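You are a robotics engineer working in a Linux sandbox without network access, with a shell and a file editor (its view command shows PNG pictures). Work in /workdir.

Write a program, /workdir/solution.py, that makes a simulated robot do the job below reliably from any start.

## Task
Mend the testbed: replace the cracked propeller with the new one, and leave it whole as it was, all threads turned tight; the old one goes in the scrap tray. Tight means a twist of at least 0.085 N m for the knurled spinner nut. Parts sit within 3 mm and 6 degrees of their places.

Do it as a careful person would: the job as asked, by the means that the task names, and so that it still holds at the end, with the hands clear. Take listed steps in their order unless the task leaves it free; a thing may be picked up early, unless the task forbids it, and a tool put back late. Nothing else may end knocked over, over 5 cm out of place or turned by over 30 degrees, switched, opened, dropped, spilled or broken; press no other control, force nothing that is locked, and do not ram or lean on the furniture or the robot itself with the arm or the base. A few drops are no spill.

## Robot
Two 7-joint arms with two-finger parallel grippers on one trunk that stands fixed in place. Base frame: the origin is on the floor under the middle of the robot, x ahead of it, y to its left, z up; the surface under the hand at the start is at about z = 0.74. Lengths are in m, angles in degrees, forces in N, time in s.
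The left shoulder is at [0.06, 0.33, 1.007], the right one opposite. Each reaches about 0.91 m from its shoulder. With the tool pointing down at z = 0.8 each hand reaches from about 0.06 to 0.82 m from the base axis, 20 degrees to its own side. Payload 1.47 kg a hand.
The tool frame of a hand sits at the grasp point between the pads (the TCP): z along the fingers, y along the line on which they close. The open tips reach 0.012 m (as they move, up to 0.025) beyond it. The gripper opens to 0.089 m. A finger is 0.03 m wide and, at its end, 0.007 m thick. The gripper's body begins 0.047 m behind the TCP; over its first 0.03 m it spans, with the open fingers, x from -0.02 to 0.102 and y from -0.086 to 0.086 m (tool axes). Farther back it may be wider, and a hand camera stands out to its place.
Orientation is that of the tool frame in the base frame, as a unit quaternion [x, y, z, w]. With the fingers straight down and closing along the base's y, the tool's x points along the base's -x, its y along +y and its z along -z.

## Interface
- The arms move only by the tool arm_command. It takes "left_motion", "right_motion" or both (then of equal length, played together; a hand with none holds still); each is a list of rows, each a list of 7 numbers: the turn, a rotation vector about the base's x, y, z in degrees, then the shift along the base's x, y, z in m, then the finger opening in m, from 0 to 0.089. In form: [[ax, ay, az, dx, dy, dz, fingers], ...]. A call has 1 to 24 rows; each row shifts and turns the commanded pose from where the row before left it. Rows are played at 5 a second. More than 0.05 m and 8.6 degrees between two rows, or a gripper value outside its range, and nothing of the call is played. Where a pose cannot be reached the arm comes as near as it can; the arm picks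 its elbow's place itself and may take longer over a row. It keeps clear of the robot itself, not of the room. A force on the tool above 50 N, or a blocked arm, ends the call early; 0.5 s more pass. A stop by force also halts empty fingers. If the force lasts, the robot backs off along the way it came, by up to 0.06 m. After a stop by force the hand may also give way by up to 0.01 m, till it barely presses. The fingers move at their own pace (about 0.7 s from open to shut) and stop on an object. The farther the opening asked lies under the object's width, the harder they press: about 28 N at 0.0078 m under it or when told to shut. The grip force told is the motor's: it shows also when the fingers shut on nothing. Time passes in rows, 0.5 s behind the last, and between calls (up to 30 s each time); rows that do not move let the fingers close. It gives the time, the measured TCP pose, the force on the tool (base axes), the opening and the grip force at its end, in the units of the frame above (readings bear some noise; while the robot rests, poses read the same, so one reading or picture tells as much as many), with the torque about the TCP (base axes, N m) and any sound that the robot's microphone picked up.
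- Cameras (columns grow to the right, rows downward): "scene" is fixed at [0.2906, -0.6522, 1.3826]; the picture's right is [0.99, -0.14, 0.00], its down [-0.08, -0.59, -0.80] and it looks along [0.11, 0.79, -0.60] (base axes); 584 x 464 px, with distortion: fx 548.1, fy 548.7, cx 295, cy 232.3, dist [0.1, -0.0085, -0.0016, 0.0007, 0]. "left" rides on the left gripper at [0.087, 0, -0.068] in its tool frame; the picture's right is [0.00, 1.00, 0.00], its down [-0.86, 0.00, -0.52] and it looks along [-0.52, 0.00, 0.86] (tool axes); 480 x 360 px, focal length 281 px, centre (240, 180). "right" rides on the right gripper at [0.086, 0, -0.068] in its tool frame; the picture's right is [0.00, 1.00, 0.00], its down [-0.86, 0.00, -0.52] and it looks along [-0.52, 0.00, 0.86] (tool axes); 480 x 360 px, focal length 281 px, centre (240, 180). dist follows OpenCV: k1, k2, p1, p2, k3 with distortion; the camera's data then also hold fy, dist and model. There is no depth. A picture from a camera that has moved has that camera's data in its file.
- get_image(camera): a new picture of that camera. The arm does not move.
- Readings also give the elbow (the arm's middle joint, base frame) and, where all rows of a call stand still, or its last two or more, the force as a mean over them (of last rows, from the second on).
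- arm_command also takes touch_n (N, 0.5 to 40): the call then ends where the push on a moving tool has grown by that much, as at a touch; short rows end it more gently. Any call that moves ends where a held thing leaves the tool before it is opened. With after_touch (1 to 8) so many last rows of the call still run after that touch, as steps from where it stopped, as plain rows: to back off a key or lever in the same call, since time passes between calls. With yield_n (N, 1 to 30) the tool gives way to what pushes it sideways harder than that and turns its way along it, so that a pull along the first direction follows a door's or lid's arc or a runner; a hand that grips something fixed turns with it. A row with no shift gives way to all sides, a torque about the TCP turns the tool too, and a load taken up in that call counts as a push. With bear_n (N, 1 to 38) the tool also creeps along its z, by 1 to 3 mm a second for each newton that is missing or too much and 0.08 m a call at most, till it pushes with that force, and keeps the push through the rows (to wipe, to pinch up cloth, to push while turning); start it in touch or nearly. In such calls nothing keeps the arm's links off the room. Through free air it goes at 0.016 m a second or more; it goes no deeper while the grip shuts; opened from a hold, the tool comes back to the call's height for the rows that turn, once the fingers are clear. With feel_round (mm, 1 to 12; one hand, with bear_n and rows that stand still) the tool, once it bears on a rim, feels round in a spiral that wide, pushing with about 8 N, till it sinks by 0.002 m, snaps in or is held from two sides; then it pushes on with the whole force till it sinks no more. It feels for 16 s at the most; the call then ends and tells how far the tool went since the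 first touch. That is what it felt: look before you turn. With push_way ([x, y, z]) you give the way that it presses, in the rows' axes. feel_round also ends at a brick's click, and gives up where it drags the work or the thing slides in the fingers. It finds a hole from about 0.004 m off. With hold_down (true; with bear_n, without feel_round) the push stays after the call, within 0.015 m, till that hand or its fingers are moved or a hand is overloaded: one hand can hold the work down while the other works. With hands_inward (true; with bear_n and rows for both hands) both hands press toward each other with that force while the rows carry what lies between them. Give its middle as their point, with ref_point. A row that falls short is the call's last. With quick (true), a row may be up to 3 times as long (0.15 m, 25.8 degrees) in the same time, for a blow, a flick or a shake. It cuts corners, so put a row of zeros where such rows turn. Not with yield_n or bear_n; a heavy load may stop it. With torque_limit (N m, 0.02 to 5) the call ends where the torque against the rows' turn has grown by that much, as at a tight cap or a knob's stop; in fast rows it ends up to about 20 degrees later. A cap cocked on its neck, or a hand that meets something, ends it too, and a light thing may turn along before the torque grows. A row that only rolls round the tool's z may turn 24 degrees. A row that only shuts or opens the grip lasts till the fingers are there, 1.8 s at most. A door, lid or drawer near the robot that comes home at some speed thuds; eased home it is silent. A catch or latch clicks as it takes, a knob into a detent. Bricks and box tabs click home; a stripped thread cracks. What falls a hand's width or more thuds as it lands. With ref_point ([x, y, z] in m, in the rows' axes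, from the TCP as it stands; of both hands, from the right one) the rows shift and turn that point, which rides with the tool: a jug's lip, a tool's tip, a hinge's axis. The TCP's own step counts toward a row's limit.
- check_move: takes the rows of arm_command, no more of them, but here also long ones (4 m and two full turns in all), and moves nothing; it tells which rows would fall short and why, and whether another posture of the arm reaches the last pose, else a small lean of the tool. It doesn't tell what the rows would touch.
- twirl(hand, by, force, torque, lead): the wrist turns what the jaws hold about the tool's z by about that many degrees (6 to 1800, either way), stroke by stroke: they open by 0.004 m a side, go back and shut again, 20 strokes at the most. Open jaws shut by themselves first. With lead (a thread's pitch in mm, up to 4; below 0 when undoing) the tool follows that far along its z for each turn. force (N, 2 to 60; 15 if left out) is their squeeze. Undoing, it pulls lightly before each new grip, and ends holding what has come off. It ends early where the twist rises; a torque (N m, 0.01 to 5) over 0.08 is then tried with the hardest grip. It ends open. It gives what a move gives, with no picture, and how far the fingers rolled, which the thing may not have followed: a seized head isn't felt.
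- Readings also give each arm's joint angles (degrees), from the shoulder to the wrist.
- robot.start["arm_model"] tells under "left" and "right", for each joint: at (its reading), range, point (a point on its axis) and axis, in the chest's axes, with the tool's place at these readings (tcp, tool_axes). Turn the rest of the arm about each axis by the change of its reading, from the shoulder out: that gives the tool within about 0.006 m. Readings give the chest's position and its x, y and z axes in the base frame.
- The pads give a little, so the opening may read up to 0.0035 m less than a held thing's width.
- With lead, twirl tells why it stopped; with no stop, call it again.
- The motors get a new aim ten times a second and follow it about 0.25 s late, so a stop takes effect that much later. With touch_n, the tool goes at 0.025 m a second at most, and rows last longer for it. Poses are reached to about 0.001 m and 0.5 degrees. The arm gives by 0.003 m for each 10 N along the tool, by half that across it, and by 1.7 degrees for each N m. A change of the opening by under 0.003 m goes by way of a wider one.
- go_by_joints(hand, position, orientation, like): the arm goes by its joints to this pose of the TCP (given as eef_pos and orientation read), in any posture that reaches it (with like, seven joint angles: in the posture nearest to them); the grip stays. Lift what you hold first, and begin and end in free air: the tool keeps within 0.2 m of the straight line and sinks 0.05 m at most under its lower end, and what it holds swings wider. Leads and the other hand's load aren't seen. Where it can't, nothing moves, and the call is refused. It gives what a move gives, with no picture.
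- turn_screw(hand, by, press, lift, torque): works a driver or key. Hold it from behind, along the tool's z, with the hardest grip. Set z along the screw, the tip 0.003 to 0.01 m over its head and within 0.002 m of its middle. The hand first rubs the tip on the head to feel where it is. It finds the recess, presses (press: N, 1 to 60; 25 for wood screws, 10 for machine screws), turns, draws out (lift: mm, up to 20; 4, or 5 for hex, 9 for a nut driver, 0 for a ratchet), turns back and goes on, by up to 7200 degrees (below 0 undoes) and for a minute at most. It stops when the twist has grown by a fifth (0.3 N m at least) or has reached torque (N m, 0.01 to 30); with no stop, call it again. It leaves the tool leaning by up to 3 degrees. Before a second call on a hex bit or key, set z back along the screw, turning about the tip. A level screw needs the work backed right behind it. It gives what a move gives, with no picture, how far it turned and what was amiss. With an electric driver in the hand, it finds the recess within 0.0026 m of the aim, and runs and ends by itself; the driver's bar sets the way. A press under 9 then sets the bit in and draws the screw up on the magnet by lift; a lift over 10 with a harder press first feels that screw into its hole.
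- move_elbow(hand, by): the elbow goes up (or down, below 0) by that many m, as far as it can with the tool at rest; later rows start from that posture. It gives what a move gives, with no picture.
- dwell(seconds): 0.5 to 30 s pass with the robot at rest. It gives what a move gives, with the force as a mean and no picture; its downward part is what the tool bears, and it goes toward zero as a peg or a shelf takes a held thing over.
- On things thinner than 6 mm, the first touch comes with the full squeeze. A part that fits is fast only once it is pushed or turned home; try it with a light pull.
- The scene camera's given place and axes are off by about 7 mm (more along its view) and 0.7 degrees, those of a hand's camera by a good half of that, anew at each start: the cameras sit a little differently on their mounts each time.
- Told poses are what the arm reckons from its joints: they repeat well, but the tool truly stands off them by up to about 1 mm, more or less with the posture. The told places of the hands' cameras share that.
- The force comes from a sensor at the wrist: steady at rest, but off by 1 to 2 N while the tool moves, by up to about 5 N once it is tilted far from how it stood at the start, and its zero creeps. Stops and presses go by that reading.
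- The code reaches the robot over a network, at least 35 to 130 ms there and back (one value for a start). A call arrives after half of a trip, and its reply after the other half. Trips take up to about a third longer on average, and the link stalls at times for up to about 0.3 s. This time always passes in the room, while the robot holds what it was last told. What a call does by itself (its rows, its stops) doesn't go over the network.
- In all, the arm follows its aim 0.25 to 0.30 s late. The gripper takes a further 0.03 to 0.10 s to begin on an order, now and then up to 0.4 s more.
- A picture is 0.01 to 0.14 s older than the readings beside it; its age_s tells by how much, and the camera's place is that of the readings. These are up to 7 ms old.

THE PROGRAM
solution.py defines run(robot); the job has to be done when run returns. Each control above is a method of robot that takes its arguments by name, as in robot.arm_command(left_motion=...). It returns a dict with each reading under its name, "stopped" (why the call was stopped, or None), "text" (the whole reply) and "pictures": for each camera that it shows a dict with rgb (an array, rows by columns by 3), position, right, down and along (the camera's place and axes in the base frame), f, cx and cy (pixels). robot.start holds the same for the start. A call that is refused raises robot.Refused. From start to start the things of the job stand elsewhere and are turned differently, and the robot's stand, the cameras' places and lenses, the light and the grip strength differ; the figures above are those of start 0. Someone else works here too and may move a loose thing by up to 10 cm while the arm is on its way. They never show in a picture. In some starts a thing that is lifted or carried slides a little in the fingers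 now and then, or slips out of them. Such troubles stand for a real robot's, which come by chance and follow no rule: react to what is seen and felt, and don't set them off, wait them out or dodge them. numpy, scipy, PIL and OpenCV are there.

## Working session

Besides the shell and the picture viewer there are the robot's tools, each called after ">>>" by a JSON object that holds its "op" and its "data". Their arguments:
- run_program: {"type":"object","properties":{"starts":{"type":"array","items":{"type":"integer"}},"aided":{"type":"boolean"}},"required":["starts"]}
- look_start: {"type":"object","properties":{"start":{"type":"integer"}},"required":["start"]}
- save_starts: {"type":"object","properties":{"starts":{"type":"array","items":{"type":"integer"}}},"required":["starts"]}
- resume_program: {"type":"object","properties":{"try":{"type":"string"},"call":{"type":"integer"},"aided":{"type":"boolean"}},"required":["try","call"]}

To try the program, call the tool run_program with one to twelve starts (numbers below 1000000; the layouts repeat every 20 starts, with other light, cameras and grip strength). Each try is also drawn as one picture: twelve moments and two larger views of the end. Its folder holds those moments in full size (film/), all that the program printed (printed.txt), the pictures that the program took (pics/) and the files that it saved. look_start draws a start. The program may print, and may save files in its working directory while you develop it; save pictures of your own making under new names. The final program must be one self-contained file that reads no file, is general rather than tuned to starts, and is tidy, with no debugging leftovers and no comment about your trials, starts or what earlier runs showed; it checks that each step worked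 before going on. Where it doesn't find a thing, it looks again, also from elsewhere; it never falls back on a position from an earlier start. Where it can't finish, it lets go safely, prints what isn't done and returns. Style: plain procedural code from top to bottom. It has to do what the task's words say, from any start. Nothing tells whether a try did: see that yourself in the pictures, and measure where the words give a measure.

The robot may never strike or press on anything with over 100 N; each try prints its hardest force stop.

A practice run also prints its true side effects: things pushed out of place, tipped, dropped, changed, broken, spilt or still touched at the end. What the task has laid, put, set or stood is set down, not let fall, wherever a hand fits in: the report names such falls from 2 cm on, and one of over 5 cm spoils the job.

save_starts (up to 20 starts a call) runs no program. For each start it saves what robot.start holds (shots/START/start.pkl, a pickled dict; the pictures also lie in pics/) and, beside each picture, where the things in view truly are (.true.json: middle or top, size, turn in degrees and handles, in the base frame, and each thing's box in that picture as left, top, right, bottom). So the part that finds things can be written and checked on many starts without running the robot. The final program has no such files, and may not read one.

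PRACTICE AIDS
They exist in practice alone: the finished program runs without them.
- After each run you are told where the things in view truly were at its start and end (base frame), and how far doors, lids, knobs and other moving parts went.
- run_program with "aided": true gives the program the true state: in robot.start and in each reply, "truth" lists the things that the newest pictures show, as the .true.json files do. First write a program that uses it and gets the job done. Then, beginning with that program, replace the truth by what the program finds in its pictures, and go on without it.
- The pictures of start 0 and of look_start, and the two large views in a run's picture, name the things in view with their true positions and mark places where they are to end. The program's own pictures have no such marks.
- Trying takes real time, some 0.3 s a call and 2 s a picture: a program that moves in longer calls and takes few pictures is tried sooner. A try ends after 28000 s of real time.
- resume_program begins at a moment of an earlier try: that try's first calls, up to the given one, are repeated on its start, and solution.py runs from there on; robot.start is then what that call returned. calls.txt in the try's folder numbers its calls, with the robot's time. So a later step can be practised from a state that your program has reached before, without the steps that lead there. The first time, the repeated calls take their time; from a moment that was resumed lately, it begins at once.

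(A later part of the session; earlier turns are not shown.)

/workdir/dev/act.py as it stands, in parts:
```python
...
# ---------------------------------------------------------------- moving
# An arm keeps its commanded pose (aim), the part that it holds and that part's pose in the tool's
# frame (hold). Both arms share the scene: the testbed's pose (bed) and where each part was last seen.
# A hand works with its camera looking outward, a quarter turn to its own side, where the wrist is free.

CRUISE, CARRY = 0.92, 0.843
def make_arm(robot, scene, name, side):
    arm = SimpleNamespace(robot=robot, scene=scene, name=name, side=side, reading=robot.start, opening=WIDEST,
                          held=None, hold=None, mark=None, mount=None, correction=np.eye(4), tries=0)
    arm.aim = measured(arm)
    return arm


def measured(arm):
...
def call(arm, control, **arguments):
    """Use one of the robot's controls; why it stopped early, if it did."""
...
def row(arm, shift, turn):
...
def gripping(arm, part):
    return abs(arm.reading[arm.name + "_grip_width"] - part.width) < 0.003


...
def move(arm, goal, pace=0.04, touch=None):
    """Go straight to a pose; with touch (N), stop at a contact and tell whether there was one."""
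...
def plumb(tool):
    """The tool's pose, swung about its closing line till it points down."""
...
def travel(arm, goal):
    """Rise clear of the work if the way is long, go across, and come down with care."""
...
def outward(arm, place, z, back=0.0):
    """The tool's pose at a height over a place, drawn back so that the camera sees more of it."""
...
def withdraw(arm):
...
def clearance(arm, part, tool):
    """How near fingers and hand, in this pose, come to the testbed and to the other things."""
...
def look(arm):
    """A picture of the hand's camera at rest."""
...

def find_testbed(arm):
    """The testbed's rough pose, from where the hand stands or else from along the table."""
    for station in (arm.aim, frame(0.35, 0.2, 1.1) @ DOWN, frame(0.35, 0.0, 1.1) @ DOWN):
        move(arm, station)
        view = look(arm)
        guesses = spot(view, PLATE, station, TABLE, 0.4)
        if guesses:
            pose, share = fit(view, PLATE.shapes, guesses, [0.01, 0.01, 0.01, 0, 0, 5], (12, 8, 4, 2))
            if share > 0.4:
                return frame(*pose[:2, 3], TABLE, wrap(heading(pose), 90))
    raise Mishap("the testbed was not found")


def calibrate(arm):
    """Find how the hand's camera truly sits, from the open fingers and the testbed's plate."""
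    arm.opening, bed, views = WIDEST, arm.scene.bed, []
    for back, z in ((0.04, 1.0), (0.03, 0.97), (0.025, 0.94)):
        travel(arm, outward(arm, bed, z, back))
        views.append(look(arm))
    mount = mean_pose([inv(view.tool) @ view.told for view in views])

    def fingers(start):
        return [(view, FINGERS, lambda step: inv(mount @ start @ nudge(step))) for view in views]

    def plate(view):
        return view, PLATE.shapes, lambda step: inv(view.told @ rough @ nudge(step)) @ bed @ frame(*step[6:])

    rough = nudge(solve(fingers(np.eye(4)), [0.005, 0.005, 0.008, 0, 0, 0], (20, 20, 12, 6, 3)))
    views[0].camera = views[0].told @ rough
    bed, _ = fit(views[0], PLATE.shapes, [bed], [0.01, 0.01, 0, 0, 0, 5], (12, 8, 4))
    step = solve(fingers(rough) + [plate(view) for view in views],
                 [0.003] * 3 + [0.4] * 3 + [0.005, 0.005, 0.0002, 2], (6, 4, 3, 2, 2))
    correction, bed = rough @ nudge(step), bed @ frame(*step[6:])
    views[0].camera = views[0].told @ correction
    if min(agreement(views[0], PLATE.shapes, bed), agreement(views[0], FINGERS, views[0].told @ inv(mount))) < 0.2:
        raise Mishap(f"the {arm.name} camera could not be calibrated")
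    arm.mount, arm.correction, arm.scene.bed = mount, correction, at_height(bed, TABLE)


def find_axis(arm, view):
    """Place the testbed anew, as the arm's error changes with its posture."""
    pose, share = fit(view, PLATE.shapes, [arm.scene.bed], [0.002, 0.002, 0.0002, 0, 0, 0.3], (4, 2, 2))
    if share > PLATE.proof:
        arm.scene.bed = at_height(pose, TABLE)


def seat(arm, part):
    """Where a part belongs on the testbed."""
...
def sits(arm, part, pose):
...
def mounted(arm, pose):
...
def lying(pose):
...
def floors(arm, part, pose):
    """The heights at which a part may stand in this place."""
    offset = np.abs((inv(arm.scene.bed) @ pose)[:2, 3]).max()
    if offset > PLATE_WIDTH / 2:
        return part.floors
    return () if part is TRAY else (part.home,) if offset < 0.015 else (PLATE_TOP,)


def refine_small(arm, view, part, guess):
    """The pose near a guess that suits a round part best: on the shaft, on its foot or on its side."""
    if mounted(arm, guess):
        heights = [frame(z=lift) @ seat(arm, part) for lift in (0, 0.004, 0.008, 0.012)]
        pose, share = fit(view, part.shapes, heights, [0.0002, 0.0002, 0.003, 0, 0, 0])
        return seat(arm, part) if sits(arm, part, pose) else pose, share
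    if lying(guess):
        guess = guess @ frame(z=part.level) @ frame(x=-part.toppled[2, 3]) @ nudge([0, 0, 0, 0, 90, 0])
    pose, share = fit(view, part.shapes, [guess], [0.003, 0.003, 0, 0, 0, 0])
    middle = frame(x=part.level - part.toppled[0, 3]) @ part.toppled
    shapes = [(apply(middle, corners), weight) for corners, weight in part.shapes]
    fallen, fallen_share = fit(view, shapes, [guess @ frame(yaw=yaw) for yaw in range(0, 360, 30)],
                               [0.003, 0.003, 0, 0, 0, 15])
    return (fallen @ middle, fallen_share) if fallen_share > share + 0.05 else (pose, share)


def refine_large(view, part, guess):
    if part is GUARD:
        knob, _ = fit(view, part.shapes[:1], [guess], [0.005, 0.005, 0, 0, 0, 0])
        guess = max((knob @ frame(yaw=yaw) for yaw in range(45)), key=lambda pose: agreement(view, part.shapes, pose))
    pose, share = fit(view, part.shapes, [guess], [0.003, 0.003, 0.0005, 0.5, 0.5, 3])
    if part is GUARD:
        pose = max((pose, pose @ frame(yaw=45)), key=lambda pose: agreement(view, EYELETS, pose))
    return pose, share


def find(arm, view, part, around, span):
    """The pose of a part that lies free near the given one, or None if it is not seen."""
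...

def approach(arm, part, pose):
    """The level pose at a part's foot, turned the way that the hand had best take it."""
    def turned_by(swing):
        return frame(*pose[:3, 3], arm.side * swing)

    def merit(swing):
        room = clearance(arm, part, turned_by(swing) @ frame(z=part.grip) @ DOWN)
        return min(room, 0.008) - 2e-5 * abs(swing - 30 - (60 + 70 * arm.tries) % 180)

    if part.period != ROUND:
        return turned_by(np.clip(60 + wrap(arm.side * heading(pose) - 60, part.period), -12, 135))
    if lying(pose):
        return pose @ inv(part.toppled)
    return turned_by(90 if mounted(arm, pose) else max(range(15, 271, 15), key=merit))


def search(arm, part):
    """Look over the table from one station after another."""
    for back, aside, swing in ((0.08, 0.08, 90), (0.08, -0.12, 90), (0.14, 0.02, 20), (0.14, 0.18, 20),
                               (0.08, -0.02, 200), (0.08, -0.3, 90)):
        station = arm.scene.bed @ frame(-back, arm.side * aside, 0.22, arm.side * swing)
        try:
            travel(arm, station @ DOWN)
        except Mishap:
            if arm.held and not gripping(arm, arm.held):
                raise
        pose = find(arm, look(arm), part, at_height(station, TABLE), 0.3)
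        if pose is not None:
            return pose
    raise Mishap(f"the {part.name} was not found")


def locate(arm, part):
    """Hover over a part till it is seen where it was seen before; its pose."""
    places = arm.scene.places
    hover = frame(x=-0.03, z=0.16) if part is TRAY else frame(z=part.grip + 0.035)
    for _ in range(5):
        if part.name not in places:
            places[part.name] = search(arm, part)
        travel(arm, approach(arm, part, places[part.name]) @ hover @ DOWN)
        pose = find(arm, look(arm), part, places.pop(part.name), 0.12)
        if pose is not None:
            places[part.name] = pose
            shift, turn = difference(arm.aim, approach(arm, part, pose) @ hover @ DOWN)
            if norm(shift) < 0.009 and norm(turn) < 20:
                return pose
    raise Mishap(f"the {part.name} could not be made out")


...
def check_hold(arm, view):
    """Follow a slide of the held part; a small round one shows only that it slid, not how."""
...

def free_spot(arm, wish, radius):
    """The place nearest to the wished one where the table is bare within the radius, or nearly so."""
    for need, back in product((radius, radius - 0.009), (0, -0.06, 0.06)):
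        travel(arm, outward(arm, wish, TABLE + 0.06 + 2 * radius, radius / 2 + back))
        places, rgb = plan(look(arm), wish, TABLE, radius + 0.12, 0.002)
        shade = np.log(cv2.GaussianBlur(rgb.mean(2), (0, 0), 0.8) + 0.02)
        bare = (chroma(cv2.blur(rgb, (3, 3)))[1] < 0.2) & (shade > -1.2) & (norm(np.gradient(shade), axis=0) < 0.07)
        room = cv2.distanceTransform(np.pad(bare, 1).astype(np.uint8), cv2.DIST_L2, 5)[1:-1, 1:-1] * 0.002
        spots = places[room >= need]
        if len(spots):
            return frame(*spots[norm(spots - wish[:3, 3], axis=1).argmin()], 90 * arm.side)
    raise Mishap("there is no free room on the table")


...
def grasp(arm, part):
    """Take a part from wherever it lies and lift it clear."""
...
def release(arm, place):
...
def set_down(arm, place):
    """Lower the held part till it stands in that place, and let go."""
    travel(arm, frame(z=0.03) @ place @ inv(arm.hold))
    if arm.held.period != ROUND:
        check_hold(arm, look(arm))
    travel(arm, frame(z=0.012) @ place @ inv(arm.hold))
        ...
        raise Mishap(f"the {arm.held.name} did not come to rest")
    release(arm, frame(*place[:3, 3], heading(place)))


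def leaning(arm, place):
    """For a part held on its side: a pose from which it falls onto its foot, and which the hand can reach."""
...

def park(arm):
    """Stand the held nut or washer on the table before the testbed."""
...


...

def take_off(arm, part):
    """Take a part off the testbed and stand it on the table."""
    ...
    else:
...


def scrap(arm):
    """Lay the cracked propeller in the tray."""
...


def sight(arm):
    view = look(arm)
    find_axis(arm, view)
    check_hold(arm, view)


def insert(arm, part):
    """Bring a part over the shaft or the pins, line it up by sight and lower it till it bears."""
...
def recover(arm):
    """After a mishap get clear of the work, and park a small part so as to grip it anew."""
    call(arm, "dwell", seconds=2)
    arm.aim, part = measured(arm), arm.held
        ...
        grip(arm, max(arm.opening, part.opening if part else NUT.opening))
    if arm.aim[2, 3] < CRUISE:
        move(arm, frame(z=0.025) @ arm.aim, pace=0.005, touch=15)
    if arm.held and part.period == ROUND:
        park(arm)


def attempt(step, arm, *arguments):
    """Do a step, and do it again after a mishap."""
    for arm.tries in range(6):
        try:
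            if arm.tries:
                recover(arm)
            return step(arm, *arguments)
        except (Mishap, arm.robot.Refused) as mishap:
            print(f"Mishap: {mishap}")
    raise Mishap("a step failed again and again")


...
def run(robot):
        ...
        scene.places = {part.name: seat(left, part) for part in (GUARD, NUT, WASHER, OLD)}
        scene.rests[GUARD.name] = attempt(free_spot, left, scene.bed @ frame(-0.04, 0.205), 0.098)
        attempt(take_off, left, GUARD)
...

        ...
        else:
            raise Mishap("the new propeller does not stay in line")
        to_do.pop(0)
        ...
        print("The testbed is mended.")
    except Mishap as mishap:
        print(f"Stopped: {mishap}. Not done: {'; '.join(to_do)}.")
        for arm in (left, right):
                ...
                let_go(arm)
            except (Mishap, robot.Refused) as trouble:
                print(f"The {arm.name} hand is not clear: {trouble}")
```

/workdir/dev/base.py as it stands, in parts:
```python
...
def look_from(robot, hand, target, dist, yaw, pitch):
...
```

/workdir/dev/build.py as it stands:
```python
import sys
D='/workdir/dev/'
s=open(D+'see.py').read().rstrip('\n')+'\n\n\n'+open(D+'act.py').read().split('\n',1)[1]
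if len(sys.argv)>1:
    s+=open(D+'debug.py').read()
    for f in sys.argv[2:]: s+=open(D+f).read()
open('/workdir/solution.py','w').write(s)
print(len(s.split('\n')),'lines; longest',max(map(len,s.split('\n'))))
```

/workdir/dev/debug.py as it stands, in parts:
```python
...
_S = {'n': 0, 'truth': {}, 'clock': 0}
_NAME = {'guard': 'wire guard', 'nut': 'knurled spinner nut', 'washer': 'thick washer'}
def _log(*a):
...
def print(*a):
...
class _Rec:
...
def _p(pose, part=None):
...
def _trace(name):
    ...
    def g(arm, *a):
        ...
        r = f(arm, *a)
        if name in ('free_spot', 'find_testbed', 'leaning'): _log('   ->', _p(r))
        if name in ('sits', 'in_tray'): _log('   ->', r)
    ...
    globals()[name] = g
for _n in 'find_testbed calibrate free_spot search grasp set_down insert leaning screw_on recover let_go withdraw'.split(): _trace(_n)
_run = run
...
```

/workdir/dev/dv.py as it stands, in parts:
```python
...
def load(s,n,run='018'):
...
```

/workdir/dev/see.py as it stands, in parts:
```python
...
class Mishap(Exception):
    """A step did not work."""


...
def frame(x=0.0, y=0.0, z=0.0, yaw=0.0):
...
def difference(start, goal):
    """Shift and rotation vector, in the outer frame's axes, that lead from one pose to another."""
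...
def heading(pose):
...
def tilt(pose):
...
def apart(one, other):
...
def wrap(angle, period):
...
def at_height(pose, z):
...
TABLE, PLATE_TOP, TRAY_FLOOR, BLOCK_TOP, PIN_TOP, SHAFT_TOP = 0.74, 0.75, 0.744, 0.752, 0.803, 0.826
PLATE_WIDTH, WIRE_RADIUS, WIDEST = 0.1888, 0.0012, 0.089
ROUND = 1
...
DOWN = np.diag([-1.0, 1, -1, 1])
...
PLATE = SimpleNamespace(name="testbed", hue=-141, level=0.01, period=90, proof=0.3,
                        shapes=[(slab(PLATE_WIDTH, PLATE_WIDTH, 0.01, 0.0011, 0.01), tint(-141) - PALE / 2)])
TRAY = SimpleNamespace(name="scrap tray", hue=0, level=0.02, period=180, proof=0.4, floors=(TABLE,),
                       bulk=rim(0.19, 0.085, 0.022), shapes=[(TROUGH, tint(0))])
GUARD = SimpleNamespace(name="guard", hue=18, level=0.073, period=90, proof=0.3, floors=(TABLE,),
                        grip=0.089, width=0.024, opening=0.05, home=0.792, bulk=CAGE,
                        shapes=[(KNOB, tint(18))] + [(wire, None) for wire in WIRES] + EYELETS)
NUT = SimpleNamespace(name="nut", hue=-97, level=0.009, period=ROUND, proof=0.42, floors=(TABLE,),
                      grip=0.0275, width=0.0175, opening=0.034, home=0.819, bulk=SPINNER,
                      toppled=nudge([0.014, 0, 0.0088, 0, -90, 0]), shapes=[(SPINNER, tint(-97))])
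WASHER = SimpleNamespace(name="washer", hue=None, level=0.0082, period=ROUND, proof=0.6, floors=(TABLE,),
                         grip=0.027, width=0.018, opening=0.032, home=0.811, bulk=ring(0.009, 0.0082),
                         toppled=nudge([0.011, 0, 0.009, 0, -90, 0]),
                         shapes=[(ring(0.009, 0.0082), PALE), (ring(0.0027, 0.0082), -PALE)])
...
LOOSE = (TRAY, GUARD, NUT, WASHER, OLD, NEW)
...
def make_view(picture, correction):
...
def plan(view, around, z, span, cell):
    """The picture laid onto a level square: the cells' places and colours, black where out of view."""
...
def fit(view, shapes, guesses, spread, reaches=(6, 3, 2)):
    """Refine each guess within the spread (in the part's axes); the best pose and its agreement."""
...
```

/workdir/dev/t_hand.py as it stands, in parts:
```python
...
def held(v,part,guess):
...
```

```bash
cd /workdir/dev; cp act.py act_v2.py; python3 - <<'E'
s=open('act.py').read()
def rep(a,b,n=1):
    global s
    assert s.count(a)==n,(a,s.count(a))
    s=s.replace(a,b)
rep('''# An arm keeps its commanded pose (aim), the part that it holds and that part's pose in the tool's
# frame (hold). Both arms share the scene: the testbed's pose (bed) and where each part was last seen.
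''','''# An arm keeps its commanded pose (aim), the part that it holds, that part's pose in the tool's frame
# (hold) and the poses at which a step went wrong (balked). Both arms share the scene: the testbed's
# pose (bed), where each part was last seen (places) and where it can be put down (rests).
''')
rep("correction=np.eye(4), tries=0)","correction=np.eye(4), balked=[])")
rep('''    return abs(arm.reading[arm.name + "_grip_width"] - part.width) < 0.003''','''    return -0.003 < arm.reading[arm.name + "_grip_width"] - part.width < 0.007''')
rep('''def find_testbed(arm):''','''def look_from(arm, station):
    """A picture from a station, or from as near to it as the hand gets."""
    try:
        travel(arm, station)
    except Mishap:
        if arm.held and not gripping(arm, arm.held):
            raise
    return look(arm)


def find_testbed(arm):''')
rep('''        move(arm, station)
        view = look(arm)
        guesses''','''        view = look_from(arm, station)
        guesses''')
rep('''    arm.opening, bed, views = WIDEST, arm.scene.bed, []
    for back, z in ((0.04, 1.0), (0.03, 0.97), (0.025, 0.94)):
        travel(arm, outward(arm, bed, z, back))
        views.append(look(arm))
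''','''    arm.opening, bed = WIDEST, arm.scene.bed
    views = [look_from(arm, outward(arm, bed @ frame(x=-nearer), z, back))
             for nearer, back, z in ((0.04, 0.04, 1.0), (0.025, 0.03, 0.97), (0.01, 0.025, 0.94))]
''')
rep('''    if share > PLATE.proof:
''','''    if share > PLATE.proof and apart(pose, arm.scene.bed) < 0.002:
''')
rep('''    offset = np.abs((inv(arm.scene.bed) @ pose)[:2, 3]).max()
    if offset > PLATE_WIDTH / 2:
        return part.floors
''','''    x, y = (inv(arm.scene.bed) @ pose)[:2, 3]
    offset = max(abs(x), abs(y))
    if offset > PLATE_WIDTH / 2:
        return part.floors if abs(x) < 0.26 else ()
''')
rep('''        pose, share = fit(view, part.shapes, heights, [0.0002, 0.0002, 0.003, 0, 0, 0])
        return seat(arm, part) if sits(arm, part, pose) else pose, share
''','''        pose, share = fit(view, part.shapes[:1], heights, [0.0002, 0.0002, 0.003, 0, 0, 0])
        hidden_hole = 0.15 if part is WASHER else 0
        return seat(arm, part) if sits(arm, part, pose) else pose, share + hidden_hole
''')
a=s.index('def approach('); b=s.index('def locate(')
s=s[:a]+'''def approach(arm, part, pose):
    """The level pose at a part's foot over which the hand had best take it. Where room is short, a
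    small part is taken off its middle or askew."""
    def merit(way):
        level, drawback = way
        tool, swing = level @ frame(z=part.grip) @ DOWN, arm.side * heading(level) % 360
        tried = any(apart(tool, other) < 0.02 and norm(difference(tool, other)[1]) < 40 for other in arm.balked)
        room = min(clearance(arm, part, tool), 0.008)
        return room - drawback - 0.006 * tried - 5e-6 * abs(swing - 90) - (not 10 < swing < 275)

    if part.period != ROUND:
        return frame(*pose[:3, 3], arm.side * np.clip(60 + wrap(arm.side * heading(pose) - 60, part.period), -12, 135))
    if mounted(arm, pose):
        return frame(*pose[:3, 3], arm.side * 90)
    middle, ways = frame(*pose[:3, 3]), []
    if lying(pose):
        ways.append((pose @ inv(part.toppled), 0))
        middle = ways[0][0] @ frame(x=part.toppled[0, 3] - part.level)
    for yaw, offset in product(range(0, 360, 15), (0, -0.008, 0.008)):
        askew = 0 if not lying(pose) else 0.002 if yaw % 180 == 0 else 0.004
        ways.append((middle @ frame(yaw=yaw) @ frame(x=offset), askew + abs(offset) / 3))
    return max(ways, key=merit)[0]


def search(arm, part):
    """Look over the table from one station after another."""
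    for back, aside, swing in ((0.08, 0.08, 90), (0.08, -0.12, 90), (0.14, 0.02, 20), (0.14, 0.18, 20),
                               (0.08, -0.02, 200), (0.08, -0.3, 90)):
        station = arm.scene.bed @ frame(-back, arm.side * aside, 0.22, arm.side * swing)
        pose = find(arm, look_from(arm, station @ DOWN), part, at_height(station, TABLE), 0.3)
        if pose is not None:
            return pose
    raise Mishap(f"the {part.name} was not found")


'''+s[b:]
rep('''        travel(arm, outward(arm, wish, TABLE + 0.06 + 2 * radius, radius / 2 + back))
        places, rgb = plan(look(arm), wish, TABLE, radius + 0.12, 0.002)
''','''        view = look_from(arm, outward(arm, wish, TABLE + 0.06 + 2 * radius, radius / 2 + back))
        places, rgb = plan(view, wish, TABLE, radius + 0.12, 0.002)
''')
rep('''    release(arm, frame(*place[:3, 3], heading(place)))''','''    release(arm, place if lying(place) else frame(*place[:3, 3], heading(place)))''')
a=s.index('def park('); b=s.index('def take_off(')
s=s[:a]+'''def held_as(arm, pose):
    """Whether the held part lies in the fingers as it would in that pose under the hand."""
    error = inv(pose) @ frame(z=arm.held.grip) @ DOWN @ arm.hold
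    return norm(error[:3, 3]) < 0.002 and tilt(error) < 5


def park(arm):
    """Put the held nut or washer on the table before the testbed, on its foot if the grip allows."""
    place = free_spot(arm, arm.scene.bed @ frame(-0.14, 0.05), 0.037)
    if held_as(arm, arm.held.toppled):
        set_down(arm, leaning(arm, place))
    else:
        swing = frame(yaw=-45 * arm.side if lying(DOWN @ arm.hold) else 0)
        set_down(arm, place @ swing @ frame(z=arm.held.grip) @ DOWN @ arm.hold)


def pick(arm, part):
    """Get a part into the hand, upright and by its middle."""
    for _ in range(5):
        if arm.held is not part:
            grasp(arm, part)
        if part.period != ROUND or held_as(arm, frame()):
            return
        park(arm)
    raise Mishap(f"the {part.name} does not stand")


'''+s[b:]
rep('''    if part is GUARD:
        sight(arm)
''','''    if part is GUARD:
        check_hold(arm, look(arm))
''')
rep('''def sight(arm):
    view = look(arm)
    find_axis(arm, view)
    check_hold(arm, view)


''','')
rep('''        sight(arm)
''','''        view = look(arm)
        find_axis(arm, view)
        check_hold(arm, view)
''')
rep('''    """After a mishap get clear of the work, and park a small part so as to grip it anew."""
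''','''    """After a mishap get clear of the work. A part that is caught is let go; a small one that is
    free is parked, so as to grip it anew."""
''')
rep('''    if arm.aim[2, 3] < CRUISE:
        move(arm, frame(z=0.025) @ arm.aim, pace=0.005, touch=15)
''','''    if arm.aim[2, 3] < CRUISE and move(arm, frame(z=0.025) @ arm.aim, pace=0.002, touch=7) and arm.held:
        release(arm, arm.aim @ arm.hold)
''')
rep('''    for arm.tries in range(6):
        try:
            if arm.tries:
''','''    for tries in range(10):
        try:
            if tries:
''')
rep('''            print(f"Mishap: {mishap}")
''','''            print(f"Mishap: {mishap}")
            arm.balked.append(arm.aim)
''')
rep("scene.bed @ frame(-0.04, 0.205)","scene.bed @ frame(0.02, 0.215)")
open('act.py','w').write(s)
s=open('see.py').read()
rep("level=0.009, period=ROUND, proof=0.42","level=0.009, period=ROUND, proof=0.48")
rep("period=ROUND, proof=0.6,","period=ROUND, proof=0.75,")
open('see.py','w').write(s)
E
cat > drop_nut.py <<'E'

import random as _random
def _drop_test(robot, part, count, seed):
    rnd = _random.Random(seed)
    scene = SimpleNamespace(bed=None, blades=-90, places={}, rests={})
    left, right = make_arm(robot, scene, "left", 1), make_arm(robot, scene, "right", -1)
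    state = _pickle.load(open(_STATE, 'rb'))
    scene.bed = state['bed']; left.correction = state['correction']
    left.mount = inv(state['tool']) @ make_view(state['pic'], np.eye(4)).told
    for p in LOOSE:
        t = state['truth'].get(_NAME.get(p.name, p.name))
        if t and p is not TRAY: scene.places[p.name] = frame(*t['centre'][:2], t['foot_top_z'][0], t['yaw'])
    left.opening = part.opening
    for k in range(count):
        attempt(pick, left, part)
        start = at_height(left.aim, CARRY + part.grip); goal = at_height(seat(left, part), CARRY) @ inv(left.hold)
        move(left, start)
        share = rnd.uniform(0.0, 0.95)
        shift, turn = difference(start, goal)
        n = int(norm(shift) / 0.012) + 1; m = max(int(n * share), 1)
        wob = np.array([rnd.uniform(-8, 8), rnd.uniform(-8, 8), 0])
        rows = [row(left, shift / n, turn / n + wob / m)] * m
        left.opening = part.width + 0.003
        rows += [row(left, shift / n, np.zeros(3))] * 2
        call(left, 'arm_command', left_motion=rows)
        left.held = None; left.aim = measured(left)
        _log('DROP', k, 'at', (inv(scene.bed) @ left.aim)[:2, 3] * 1000)
        call(left, 'dwell', seconds=2); left.opening = part.opening
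        move(left, plumb(frame(z=0.05) @ left.aim))
        look_from(left, outward(left, scene.bed @ frame(-0.08, 0), 1.02, 0.05))
        t = _S['truth'][_NAME[part.name]]
        _log('LANDED', (np.array(t['centre']) - scene.bed[:3, 3]) * 1000, 'yaw', t['yaw'], 'tilt', t['tilt'])
    attempt(pick, left, part); park(left); withdraw(left)
def run(robot):
    try: _drop_test(_Rec(robot), *_ARGS)
    except Exception:
        _log(_tb.format_exc())
E
grep -n "withdraw right\|grasp left nut\|find v21" ../runs/021_start0/out.txt; sed -i "s/'find_testbed calibrate free_spot search grasp set_down insert leaning screw_on recover let_go withdraw'/'find_testbed calibrate free_spot search grasp set_down insert leaning screw_on recover let_go withdraw'/" debug.py
cat >> debug.py <<'E'
_approach = approach
def approach(arm, part, pose):
    r = _approach(arm, part, pose)
    if part.period == ROUND and not mounted(arm, pose):
        key = (round(heading(r)), round(clearance(arm, part, r @ frame(z=part.grip) @ DOWN) * 1000), round(apart(r, pose @ frame(z=part.level)) * 1000))
        if key != _S.get('way') and (key[0] != 90 or key[1] < 8): _log('   way yaw %d room %d off %d' % key)
        _S['way'] = key
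    return r
E
echo "_STATE='/workdir/runs/021_start0/v210.pkl'; _ARGS=(NUT,8,1)" > args.py; python3 build.py debug drop_nut.py args.py
```

```text
1:   0.0 #0 withdraw right
18:  66.4 #44 grasp left nut
69: 440.3 #182 withdraw right
80: 485.2    find v210 washer (0.4632 0.1006 0.8110 y89.9 t0.0) err [0.2 0.6 0. ] y-0.1 q 0.60 0.1s
83: 485.2 #210 grasp left nut
84: 495.9    find v215 nut (0.3182 0.1496 0.7400 y90.0 t0.0) err [0.2 0.6 0. ] y0.0 q 0.87 0.1s
1051 lines; longest 309
```

>>> {"op": "resume_program", "data": {"try": "021_start0", "call": 210, "aided": true}}

```text
start 0: the program ran to its end; ended at 917 s after 228 calls; force stops 0; side effects: ts guard is still touched; picture: runs/023_start0/film.png
truly, at the start (base frame, m): new propeller middle [0.355, -0.116, 0.756], turned -57.0 degrees; thick washer middle [0.463, 0.1, 0.815], turned -90.0 degrees; wire guard middle [0.463, 0.1, 0.833], turned -90.0 degrees; knurled spinner nut middle [0.463, 0.1, 0.83], turned -90.0 degrees; cracked propeller middle [0.463, 0.1, 0.806], turned -90.0 degrees; scrap top [0.498, -0.13, 0.744], turned -90.0 degrees; propeller block middle [0.355, -0.116, 0.748], turned -57.0 degrees; scrap tray middle [0.498, -0.13, 0.751], turned -90.0 degrees; motor carton middle [0.388, -0.34, 0.75], turned -84.0 degrees
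truly, at the end (base frame, m): new propeller middle [0.463, 0.101, 0.806], turned -90.0 degrees; thick washer middle [0.463, 0.1, 0.815], turned -90.0 degrees; wire guard middle [0.43, 0.313, 0.781], turned -90.0 degrees; knurled spinner nut middle [0.376, 0.233, 0.749], turned -13.0 degrees; cracked propeller middle [0.497, -0.129, 0.748], turned -90.0 degrees; scrap top [0.498, -0.13, 0.744], turned -90.0 degrees; yellow plug middle [0.525, 0.52, 0.746], turned -180.0 degrees; teal mailer left front ear middle [0.321, -0.529, 0.741], turned to -0.0 degrees (shut 90.0, open 0.0); teal mailer left wall top middle [0.399, -0.482, 0.741], turned to -0.0 degrees (shut 90.0, open 0.0); teal mailer left inner wall middle [0.399, -0.449, 0.741], turned to -0.0 degrees (shut 90.0, open 0.0); teal mailer left outer wall middle [0.399, -0.516, 0.741], turned to -0.0 degrees (shut 90.0, open 0.0); teal mailer front wall middle [0.32, -0.63, 0.741], turned to 0.0 degrees (shut 90.0, open 0.0); teal mailer middle [0.399, -0.63, 0.741], turned -90.0 degrees; scrap tray middle [0.498, -0.13, 0.751], turned -90.0 degrees; teal mailer left back ear middle [0.477, -0.529, 0.741], turned to 0.0 degrees (shut 90.0, open 0.0); testbed leaflet middle [0.743, 0.063, 0.873], turned -79.0 degrees
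truly, parts that move: teal mailer left wall top turns from 90 (shut) to 0 (open) degrees: -0 at the start, -0 to -0 on the way, -0 at the end; teal mailer left inner wall turns from 90 (shut) to 0 (open) degrees: -0 at the start, -0 to -0 on the way, -0 at the end; teal mailer left outer wall turns from 90 (shut) to 0 (open) degrees: -0 at the start, -0 to -0 on the way, -0 at the end; teal mailer left back ear turns from 90 (shut) to 0 (open) degrees: 0 at the start, 0 to 0 on the way, 0 at the end; teal mailer left lid wing turns from 90 (shut) to 0 (open) degrees: 0 at the start, 0 to 0 on the way, 0 at the end; teal mailer left front ear turns from 90 (shut) to 0 (open) degrees: -0 at the start, -0 to -0 on the way, -0 at the end; teal mailer front wall turns from 90 (shut) to 0 (open) degrees: 0 at the start, 0 to 0 on the way, 0 at the end
Mishap: the left hand did not get there: out of reach
Mishap: the left hand did not get there: out of reach
Mishap: the left hand met something on its way
Mishap: the nut is not between the fingers
Mishap: the left hand did not get there: out of reach
Mishap: the left hand met something on its way
Mishap: the left hand met something on its way
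Mishap: the left hand met something on its way
Mishap: the left hand met something on its way
Mishap: the left hand met something on its way
Mishap: the left hand met something on its way
Mishap: the left hand met something on its way
Mishap: the left hand met something on its way
Mishap: the left hand met something on its way
Mishap: the left hand met something on its way
```

```bash
cd /workdir; grep -v "axis v\|set_down\|free_spot\|recover" runs/023_start0/out.txt | cut -c1-260 | head -90
```

```text
   0.0 #0 grasp left nut
 495.7    find v005 nut (0.3181 0.1498 0.7400 y112.0 t0.0) err [0.1 0.8 0. ] y0.0 q 0.93 0.1s
 500.5    hand v009 nut d [ 0.  -0.   0.5] [-0. -0.  0.] q 0.52 (0.3184 0.1493 0.7396 y89.9 t0.2) err [ 0.4  0.3 -0.4] y-0.1
 508.2    #13 arm_command [0.351, 0.1385, 0.8701] w 0.02 F [0.2, -0.3, 0.1] ['heard: thud'] 
 508.2 DROP 0 at [-112.2   37.7]
 514.5 LANDED [-135.1   46.4   11. ] yaw 122.0 tilt 0
 514.5 #18 grasp left nut
 514.5 #18 search left nut
 517.3    find v021 nut (0.3281 0.1486 0.7400 y0.0 t0.0) err [0.1 1.6 0. ] y0.0 q 0.71 0.5s
 527.3    find v026 nut (0.3276 0.1476 0.7400 y0.0 t0.0) err [-0.4  0.6  0. ] y0.0 q 0.91 0.1s
 532.1    hand v030 nut d [0.  0.  0.7] [-0.  0. -0.] q 0.64 (0.3276 0.1474 0.7401 y89.9 t0.1) err [-0.4  0.4  0.1] y-0.1
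 539.0    #34 arm_command [0.3732, 0.1316, 0.8711] w 0.0208 F [0.1, -0.2, 0.4] ['heard: thud'] 
 539.0 DROP 1 at [-90.   30.8]
 545.4 LANDED [-110.1   37.4   11. ] yaw 83.0 tilt 0
 545.4 #39 grasp left nut
 545.4 #39 search left nut
 548.2    find v042 nut (0.3538 0.1392 0.7400 y0.0 t0.0) err [0.8 1.2 0. ] y0.0 q 0.88 0.4s
 548.2    way yaw 180 room 5 off 8
 560.0    find v047 nut (0.3531 0.1380 0.7400 y0.0 t0.0) err [ 0.1 -0.   0. ] y0.0 q 0.75 0.1s
 560.0    way yaw 180 room 6 off 8
 564.8    hand v051 nut d [0.  0.  0.1] [-0. -0. -0.] q 0.40 (0.3531 0.1374 0.7398 y-179.9 t0.2) err [ 0.1 -0.6 -0.2] y0.1
 574.2    -> (0.3202 0.1499 0.7400 y90.0 t0.0)
 584.6    #62 arm_command [0.32, 0.1497, 0.7669] w 0.0176 F [-0.1, 0.1, 0.8] ['stopped in row 11 (left hand): touch'] 
 585.7 #63 grasp left nut
 587.7    find v066 nut (0.3201 0.1420 0.7400 y90.0 t0.0) err [0.1 1.  0. ] y0.0 q 0.92 0.1s
 592.5    hand v070 nut d [ 0. -0.  1.] [0. 0. 0.] q 0.52 (0.3205 0.1422 0.7390 y89.9 t0.1) err [ 0.5  1.2 -1. ] y-0.1
 600.7 DROP 2 at [-32.9  10. ]
 607.2 LANDED [-95.1 111.4   9. ] yaw -2.0 tilt 90
 607.2 #79 grasp left nut
 607.2 #79 search left nut
 610.0    find v082 nut (0.3695 0.2253 0.7488 y86.9 t90.0) err [ 1.5 13.3 12.8] y-0.1 TRUE [0.368, 0.212, 0.749] y-2.0 t90 q 0.95 0.4s
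 610.0    way yaw 87 room -7 off 5
 618.4 PRINT Mishap: the left hand did not get there: out of reach
 625.2 PRINT Mishap: the left hand did not get there: out of reach
 632.0 #91 grasp left nut
 632.0    way yaw -123 room -7 off 0
 643.8    #94 arm_command [0.3686, 0.2164, 0.8131] w 0.034 F [0.3, -0.2, 0.0] ['stopped in row 24 (left hand): touch'] 
 643.8 PRINT Mishap: the left hand met something on its way
 650.7 #97 grasp left nut
 650.7    way yaw 42 room -8 off 0
 662.9    find v103 nut (0.3688 0.2241 0.7488 y88.0 t90.0) err [ 0.8 12.1 12.8] y-0.0 TRUE [0.368, 0.212, 0.749] y-2.0 t90 q 0.91 0.1s
 662.9    way yaw 43 room -8 off 0
 666.6    #105 arm_command [0.3687, 0.2149, 0.7747] w 0.0336 F [-0.2, -0.3, 1.8] ['stopped in row 9 (left hand): touch'] 
 668.6    hand v108 nut d [ 2.8 -2.8  4. ] [-0.  0. -0.] q 0.08 (0.3694 0.2204 0.7539 y151.6 t89.8) err [ 1.4  8.4 17.9] y-0.4 TRUE [0.368, 0.212, 0.749] y-2.0 t90
 668.6 PRINT Mishap: the nut is not between the fingers
 675.6 #111 grasp left nut
 675.6    way yaw 88 room -6 off 5
 686.4    find v116 nut (0.3685 0.2244 0.7488 y89.1 t90.0) err [ 0.5 12.4 12.8] y0.1 TRUE [0.368, 0.212, 0.749] y-2.0 t90 q 0.86 0.1s
 686.4    way yaw 89 room -7 off 5
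 691.2    hand v120 nut d [-0.5  0.   0. ] [-0.  0.  0.] q 0.56 (0.3683 0.2250 0.7479 y3.9 t90.0) err [ 0.3 13.  11.9] y-0.1 TRUE [0.368, 0.212, 0.749] y-2.0 t90
 699.7    -> (0.3202 0.1499 0.7400 y90.0 t0.0)
 699.7 #126 leaning left 
 702.2    check ["left hand would fall short: row 1, 2 (row 1: the arm would meet the robot's body; short by 0.0 m and 19.0 degrees; no clear posture reaches the last pose from here; it does with the tool turned by [9.0, 7.0, 10.0] degrees about the base axes)
 703.6    check ["left hand would fall short: row 1, 2 (row 1: the arm would meet the robot's body; short by 0.0 m and 8.0 degrees; no clear posture reaches the last pose from here; it does with the tool turned by [6.0, -1.0, 14.0] degrees about the base axes)
 705.0    check ['every row is in reach']
 705.0    -> (0.3202 0.1499 0.7400 y-170.0 t23.0)
 719.2    #139 arm_command [0.3089, 0.1469, 0.7637] w 0.0168 F [0.3, -0.4, 0.9] ['stopped in row 9 (left hand): touch'] 
 720.3 #140 grasp left nut
 722.0    #141 arm_command [0.3088, 0.1471, 0.8293] w 0.034 F [-0.1, -0.3, 0.6] ["left hand out of reach, approached as far as the arm can: row 5 (row 5: the arm would meet the robot's body; short by 0.005 m and 0.0 degrees)"] 
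 722.0 PRINT Mishap: the left hand did not get there: out of reach
 728.8 #144 grasp left nut
 743.7    find v151 nut (0.3190 0.1493 0.7400 y-170.0 t0.0) err [-0.   0.3  0. ] y0.0 q 0.73 0.1s
 748.5    hand v155 nut d [ 0.  -0.  -0.2] [-0. -0. -0.] q 0.44 (0.3194 0.1489 0.7400 y90.0 t0.3) err [ 0.4 -0.1 -0. ] y0.0
 755.0    #159 arm_command [0.3524, 0.1374, 0.8699] w 0.0208 F [0.0, -0.4, 0.0] ['heard: thud'] 
 755.0 DROP 3 at [-110.8   36.6]
 761.5 LANDED [-87.1 132.4   9. ] yaw -13.0 tilt 90
 761.5 #164 grasp left nut
 761.5 #164 search left nut
 764.4    find v167 nut (0.3750 0.2302 0.7400 y0.0 t0.0) err [-1.  -2.8  4. ] y0.0 TRUE [0.376, 0.233, 0.749] y-13.0 t90 q 0.76 0.3s
 764.4    way yaw 165 room -11 off 0
 774.2    #170 arm_command [0.3757, 0.2298, 0.8257] w 0.0336 F [0.7, -1.0, 3.3] ['stopped in row 2 (left hand): touch'] 
 774.2 PRINT Mishap: the left hand met something on its way
 781.0 #173 grasp left nut
 781.0    way yaw 120 room -13 off 0
 789.6    #176 arm_command [0.3754, 0.2307, 0.8253] w 0.0336 F [-0.3, -0.4, 2.2] ['stopped in row 22 (left hand): touch'] 
 789.6 PRINT Mishap: the left hand met something on its way
 796.4 #179 grasp left nut
 796.4    way yaw 30 room -12 off 8
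 806.1    #182 arm_command [0.3806, 0.2339, 0.8258] w 0.034 F [-0.1, 0.2, 2.0] ['stopped in row 21 (left hand): touch'] 
 806.1 PRINT Mishap: the left hand met something on its way
 813.0 #185 grasp left nut
 813.0    way yaw 75 room -12 off 8
 822.3    #188 arm_command [0.3774, 0.2385, 0.8083] w 0.034 F [-0.4, -0.2, 1.7] ['stopped in row 24 (left hand): touch'] 
 822.3 PRINT Mishap: the left hand met something on its way
 829.1 #191 grasp left nut
 829.1    way yaw -150 room -12 off 8
 840.1    #194 arm_command [0.3825, 0.2331, 0.825] w 0.0336 F [0.2, -0.3, 0.4] ['stopped in row 22 (left hand): touch'] 
 840.1 PRINT Mishap: the left hand met something on its way
 846.9 #197 grasp left nut
 846.9    way yaw -105 room -12 off 8
```

```bash
cd /workdir; python3 dev/mont.py m.png 3 1.1 0 runs/023_start0/v{078,082,116,151,163,167}.png 2>&1 | tail -1; ls runs/023_start0/*.png | tr '\n' ' ' | sed 's/runs.023_start0.//g'; sed -n '/DROP 2/,/#91/p' runs/023_start0/out.txt | cut -c1-330
```

```text
film.png v005.png v009.png v018.png v021.png v026.png v030.png v039.png v042.png v047.png v051.png v057.png v066.png v070.png v079.png v082.png v103.png v108.png v116.png v120.png v126.png v151.png v155.png v164.png v167.png v209.png  600.7 DROP 2 at [-32.9  10. ]
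 607.2 LANDED [-95.1 111.4   9. ] yaw -2.0 tilt 90
 607.2 #79 grasp left nut
 607.2 #79 search left nut
 610.0    find v082 nut (0.3695 0.2253 0.7488 y86.9 t90.0) err [ 1.5 13.3 12.8] y-0.1 TRUE [0.368, 0.212, 0.749] y-2.0 t90 q 0.95 0.4s
 610.0    way yaw 87 room -7 off 5
 618.4 PRINT Mishap: the left hand did not get there: out of reach
 618.4 #85 recover left
 625.2 PRINT Mishap: the left hand did not get there: out of reach
 625.2 #88 recover left
 632.0 #91 grasp left nut
```

```bash
cd /workdir; python3 dev/mont.py m.png 3 1.1 0 runs/023_start0/v{079,082,116,151,164,167}.png; sed -n 290,302p runs/023_start0/calls.txt
```

```text
290 608.8 s arm_command
291 610.0 s dwell
292 610.1 s get_image
293 611.4 s arm_command
294 616.9 s arm_command
295 618.4 s arm_command
296 621.0 s dwell
297 621.9 s arm_command
298 625.2 s arm_command
299 627.9 s dwell
300 628.7 s arm_command
301 632.0 s arm_command
302 633.7 s arm_command
```

View /workdir/m.png

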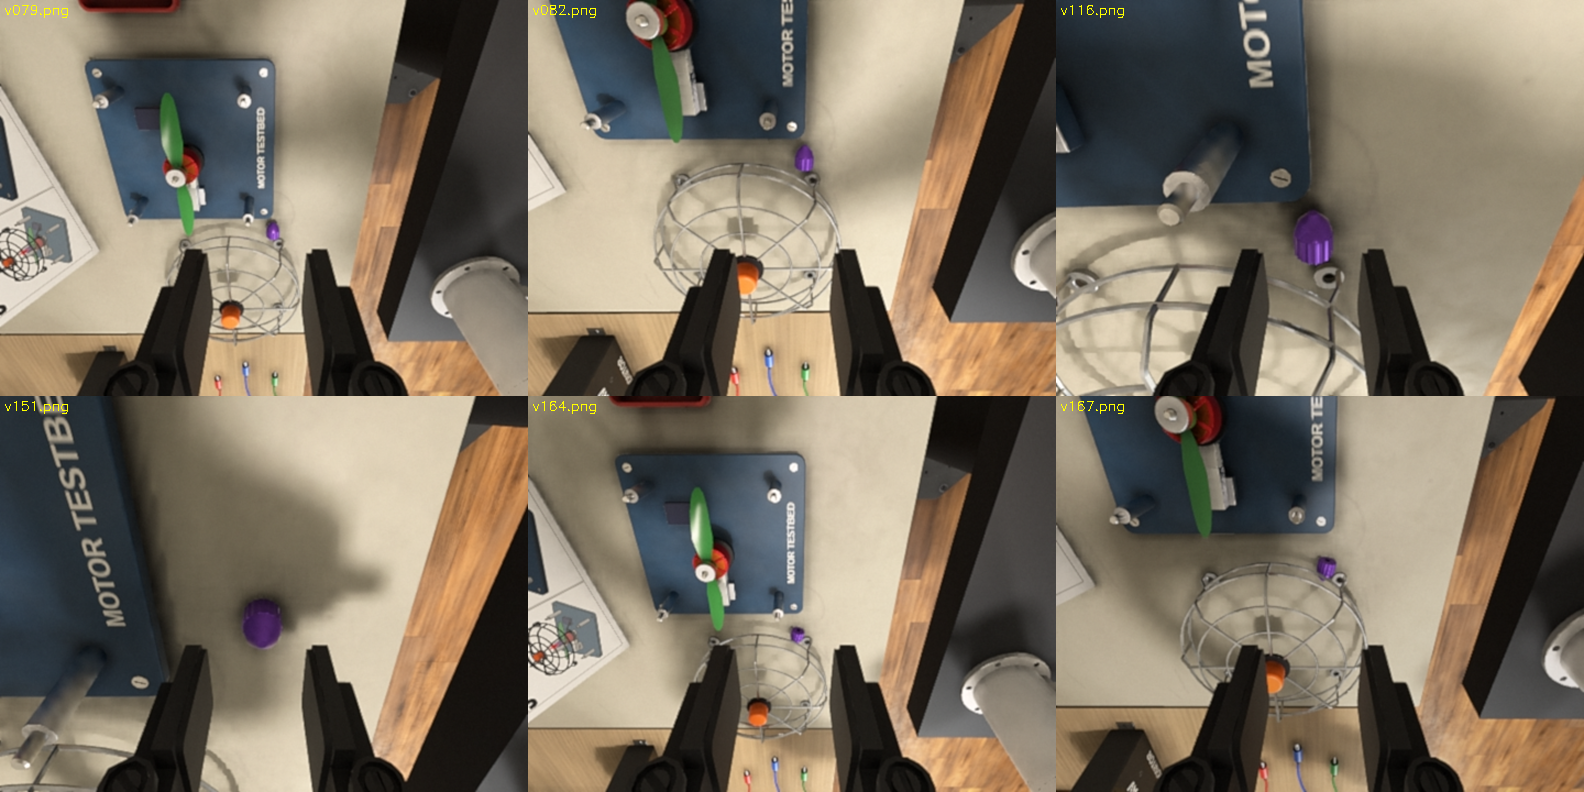

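```bash
cd /workdir/dev; python3 - <<'E'
s=open('act.py').read()
def rep(a,b,n=1):
    global s
    assert s.count(a)==n,(a,s.count(a))
    s=s.replace(a,b)
rep('''def free_spot(arm, wish, radius):
    """The place nearest to the wished one where the table is bare within the radius, or nearly so."""''',
'''def free_spots(arm, wish, radius):
    """Places where the table is bare within the radius, or nearly so; the nearest to the wished one first."""''')
rep('''            return frame(*spots[norm(spots - wish[:3, 3], axis=1).argmin()], 90 * arm.side)
''','''            return [frame(*spot, 90 * arm.side) for spot in spots[norm(spots - wish[:3, 3], axis=1).argsort()]]
''')
rep("place = free_spot(arm, arm.scene.bed @ frame(-0.14, 0.05), 0.037)","place = free_spots(arm, arm.scene.bed @ frame(-0.14, 0.05), 0.037)[0]")
rep('''        scene.rests[GUARD.name] = attempt(free_spot, left, scene.bed @ frame(0.02, 0.215), 0.098)
''','''        scene.guard_spots = attempt(free_spots, left, scene.bed @ frame(0.02, 0.215), 0.098)
        scene.rests[GUARD.name] = scene.guard_spots[0]
''')
rep("blades=-90, places={}, rests={})","blades=-90, places={}, rests={}, guard_spots=[])")
rep('''            places[part.name] = search(arm, part)
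''','''            places[part.name] = search(arm, part)
        if part.period == ROUND:
            make_room(arm, part)
''')
rep('''def scrap(arm):''','''def make_room(arm, part):
    """Stand the guard elsewhere if a small part has come to lie by it or under it."""
    scene, opening = arm.scene, arm.opening
    small = [scene.places[other.name] for other in (NUT, WASHER) if other.name in scene.places]
    rest = max(scene.guard_spots, key=lambda spot: min(apart(spot, pose) for pose in small))
    gap = apart(scene.places[GUARD.name], scene.places[part.name])
    if gap < 0.125 and apart(rest, scene.places[part.name]) > gap + 0.015:
        scene.rests[GUARD.name] = rest
        attempt(take_off, arm, GUARD)
        arm.opening = opening


def scrap(arm):''')
rep('''    raise Mishap("a step failed again and again")''','''    raise Defeat("a step failed again and again")''')
rep('''raise Mishap("the new propeller does not stay in line")''','''raise Defeat("the new propeller does not stay in line")''')
rep('''    except Mishap as mishap:
        print(f"Stopped: {mishap}. Not''','''    except Defeat as defeat:
        print(f"Stopped: {defeat}. Not''')
rep('''            except (Mishap, robot.Refused) as trouble:
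                print(f"The {arm.name} hand is not clear: {trouble}")''','''            except (Mishap, robot.Refused) as mishap:
                print(f"The {arm.name} hand is not clear: {mishap}")''')
open('act.py','w').write(s)
s=open('see.py').read()
rep('''    """A step did not work."""
''','''    """A step did not work and may be tried again."""


class Defeat(Exception):
    """The job cannot be finished."""
''')
open('see.py','w').write(s)
s=open('debug.py').read()
rep("if name in ('free_spot', 'find_testbed', 'leaning'): _log('   ->', _p(r))","if name in ('find_testbed', 'leaning'): _log('   ->', _p(r))\n        if name == 'free_spots': _log('   ->', (inv(arm.scene.bed) @ r[0])[:2, 3] * 1000, len(r), np.min([(inv(arm.scene.bed) @ q)[:2, 3] for q in r], 0) * 1000, np.max([(inv(arm.scene.bed) @ q)[:2, 3] for q in r], 0) * 1000)")
rep("calibrate free_spot search","calibrate free_spots search")
s+='''_move = move
def move(arm, goal, *a, **k):
    try: return _move(arm, goal, *a, **k)
    except Mishap as e:
        if 'get there' in str(e):
            d, t = difference(measured(arm), goal); _log('   miss', d * 1000, t, 'F', arm.reading[arm.name + '_ft_force'], 'goal', _p(goal @ DOWN), [round(x) for x in arm.reading[arm.name + '_joint angles']])
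        raise
'''
open('debug.py','w').write(s)
E
cat > slips.py <<'E'

import random as _random, os as _os
_rnd = _random.Random(_os.urandom(8))
_call = call
def call(arm, control, **kw):
    key = arm.name + '_motion'
    if control == 'arm_command' and arm.held and 'touch_n' not in kw and 'bear_n' not in kw and _LEFT.get(arm.held.name, 0) > 0:
        rows = kw[key]
        for k, r in enumerate(rows):
            if _rnd.random() < norm(r[3:6]) * _RATE[arm.held.name]:
                _LEFT[arm.held.name] -= 1
                loose = r[:6] + [arm.held.width + 0.003]
                _call(arm, control, **{key: rows[:min(k, 22)] + [loose, loose]})
                m = measured(arm)
                _log('DROP', arm.held.name, 'at', (inv(arm.scene.bed) @ m @ arm.hold)[:3, 3] * 1000)
                _S['dropped'] = arm.held
                _call(arm, control, **{key: [[0] * 6 + [r[6]]] * 4})
                return 'the held thing left the tool'
    return _call(arm, control, **kw)
_find2 = find
def find(arm, view, part, *a):
    t = _S['truth'].get(_NAME.get(part.name, part.name))
    r = _find2(arm, view, part, *a)
    if _S.get('dropped') is part and r is not None:
        _S['dropped'] = None
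        _log('LANDED', part.name, (np.array(t['centre']) - arm.scene.bed[:3, 3]) * 1000, 'yaw', t['yaw'], 'tilt', t['tilt'])
    return r
E
cat > args.py <<'E'
_LEFT = {'nut': 5, 'washer': 3}; _RATE = {'nut': 7, 'washer': 5}
E
python3 build.py debug slips.py args.py
```

```text
1068 lines; longest 309
```

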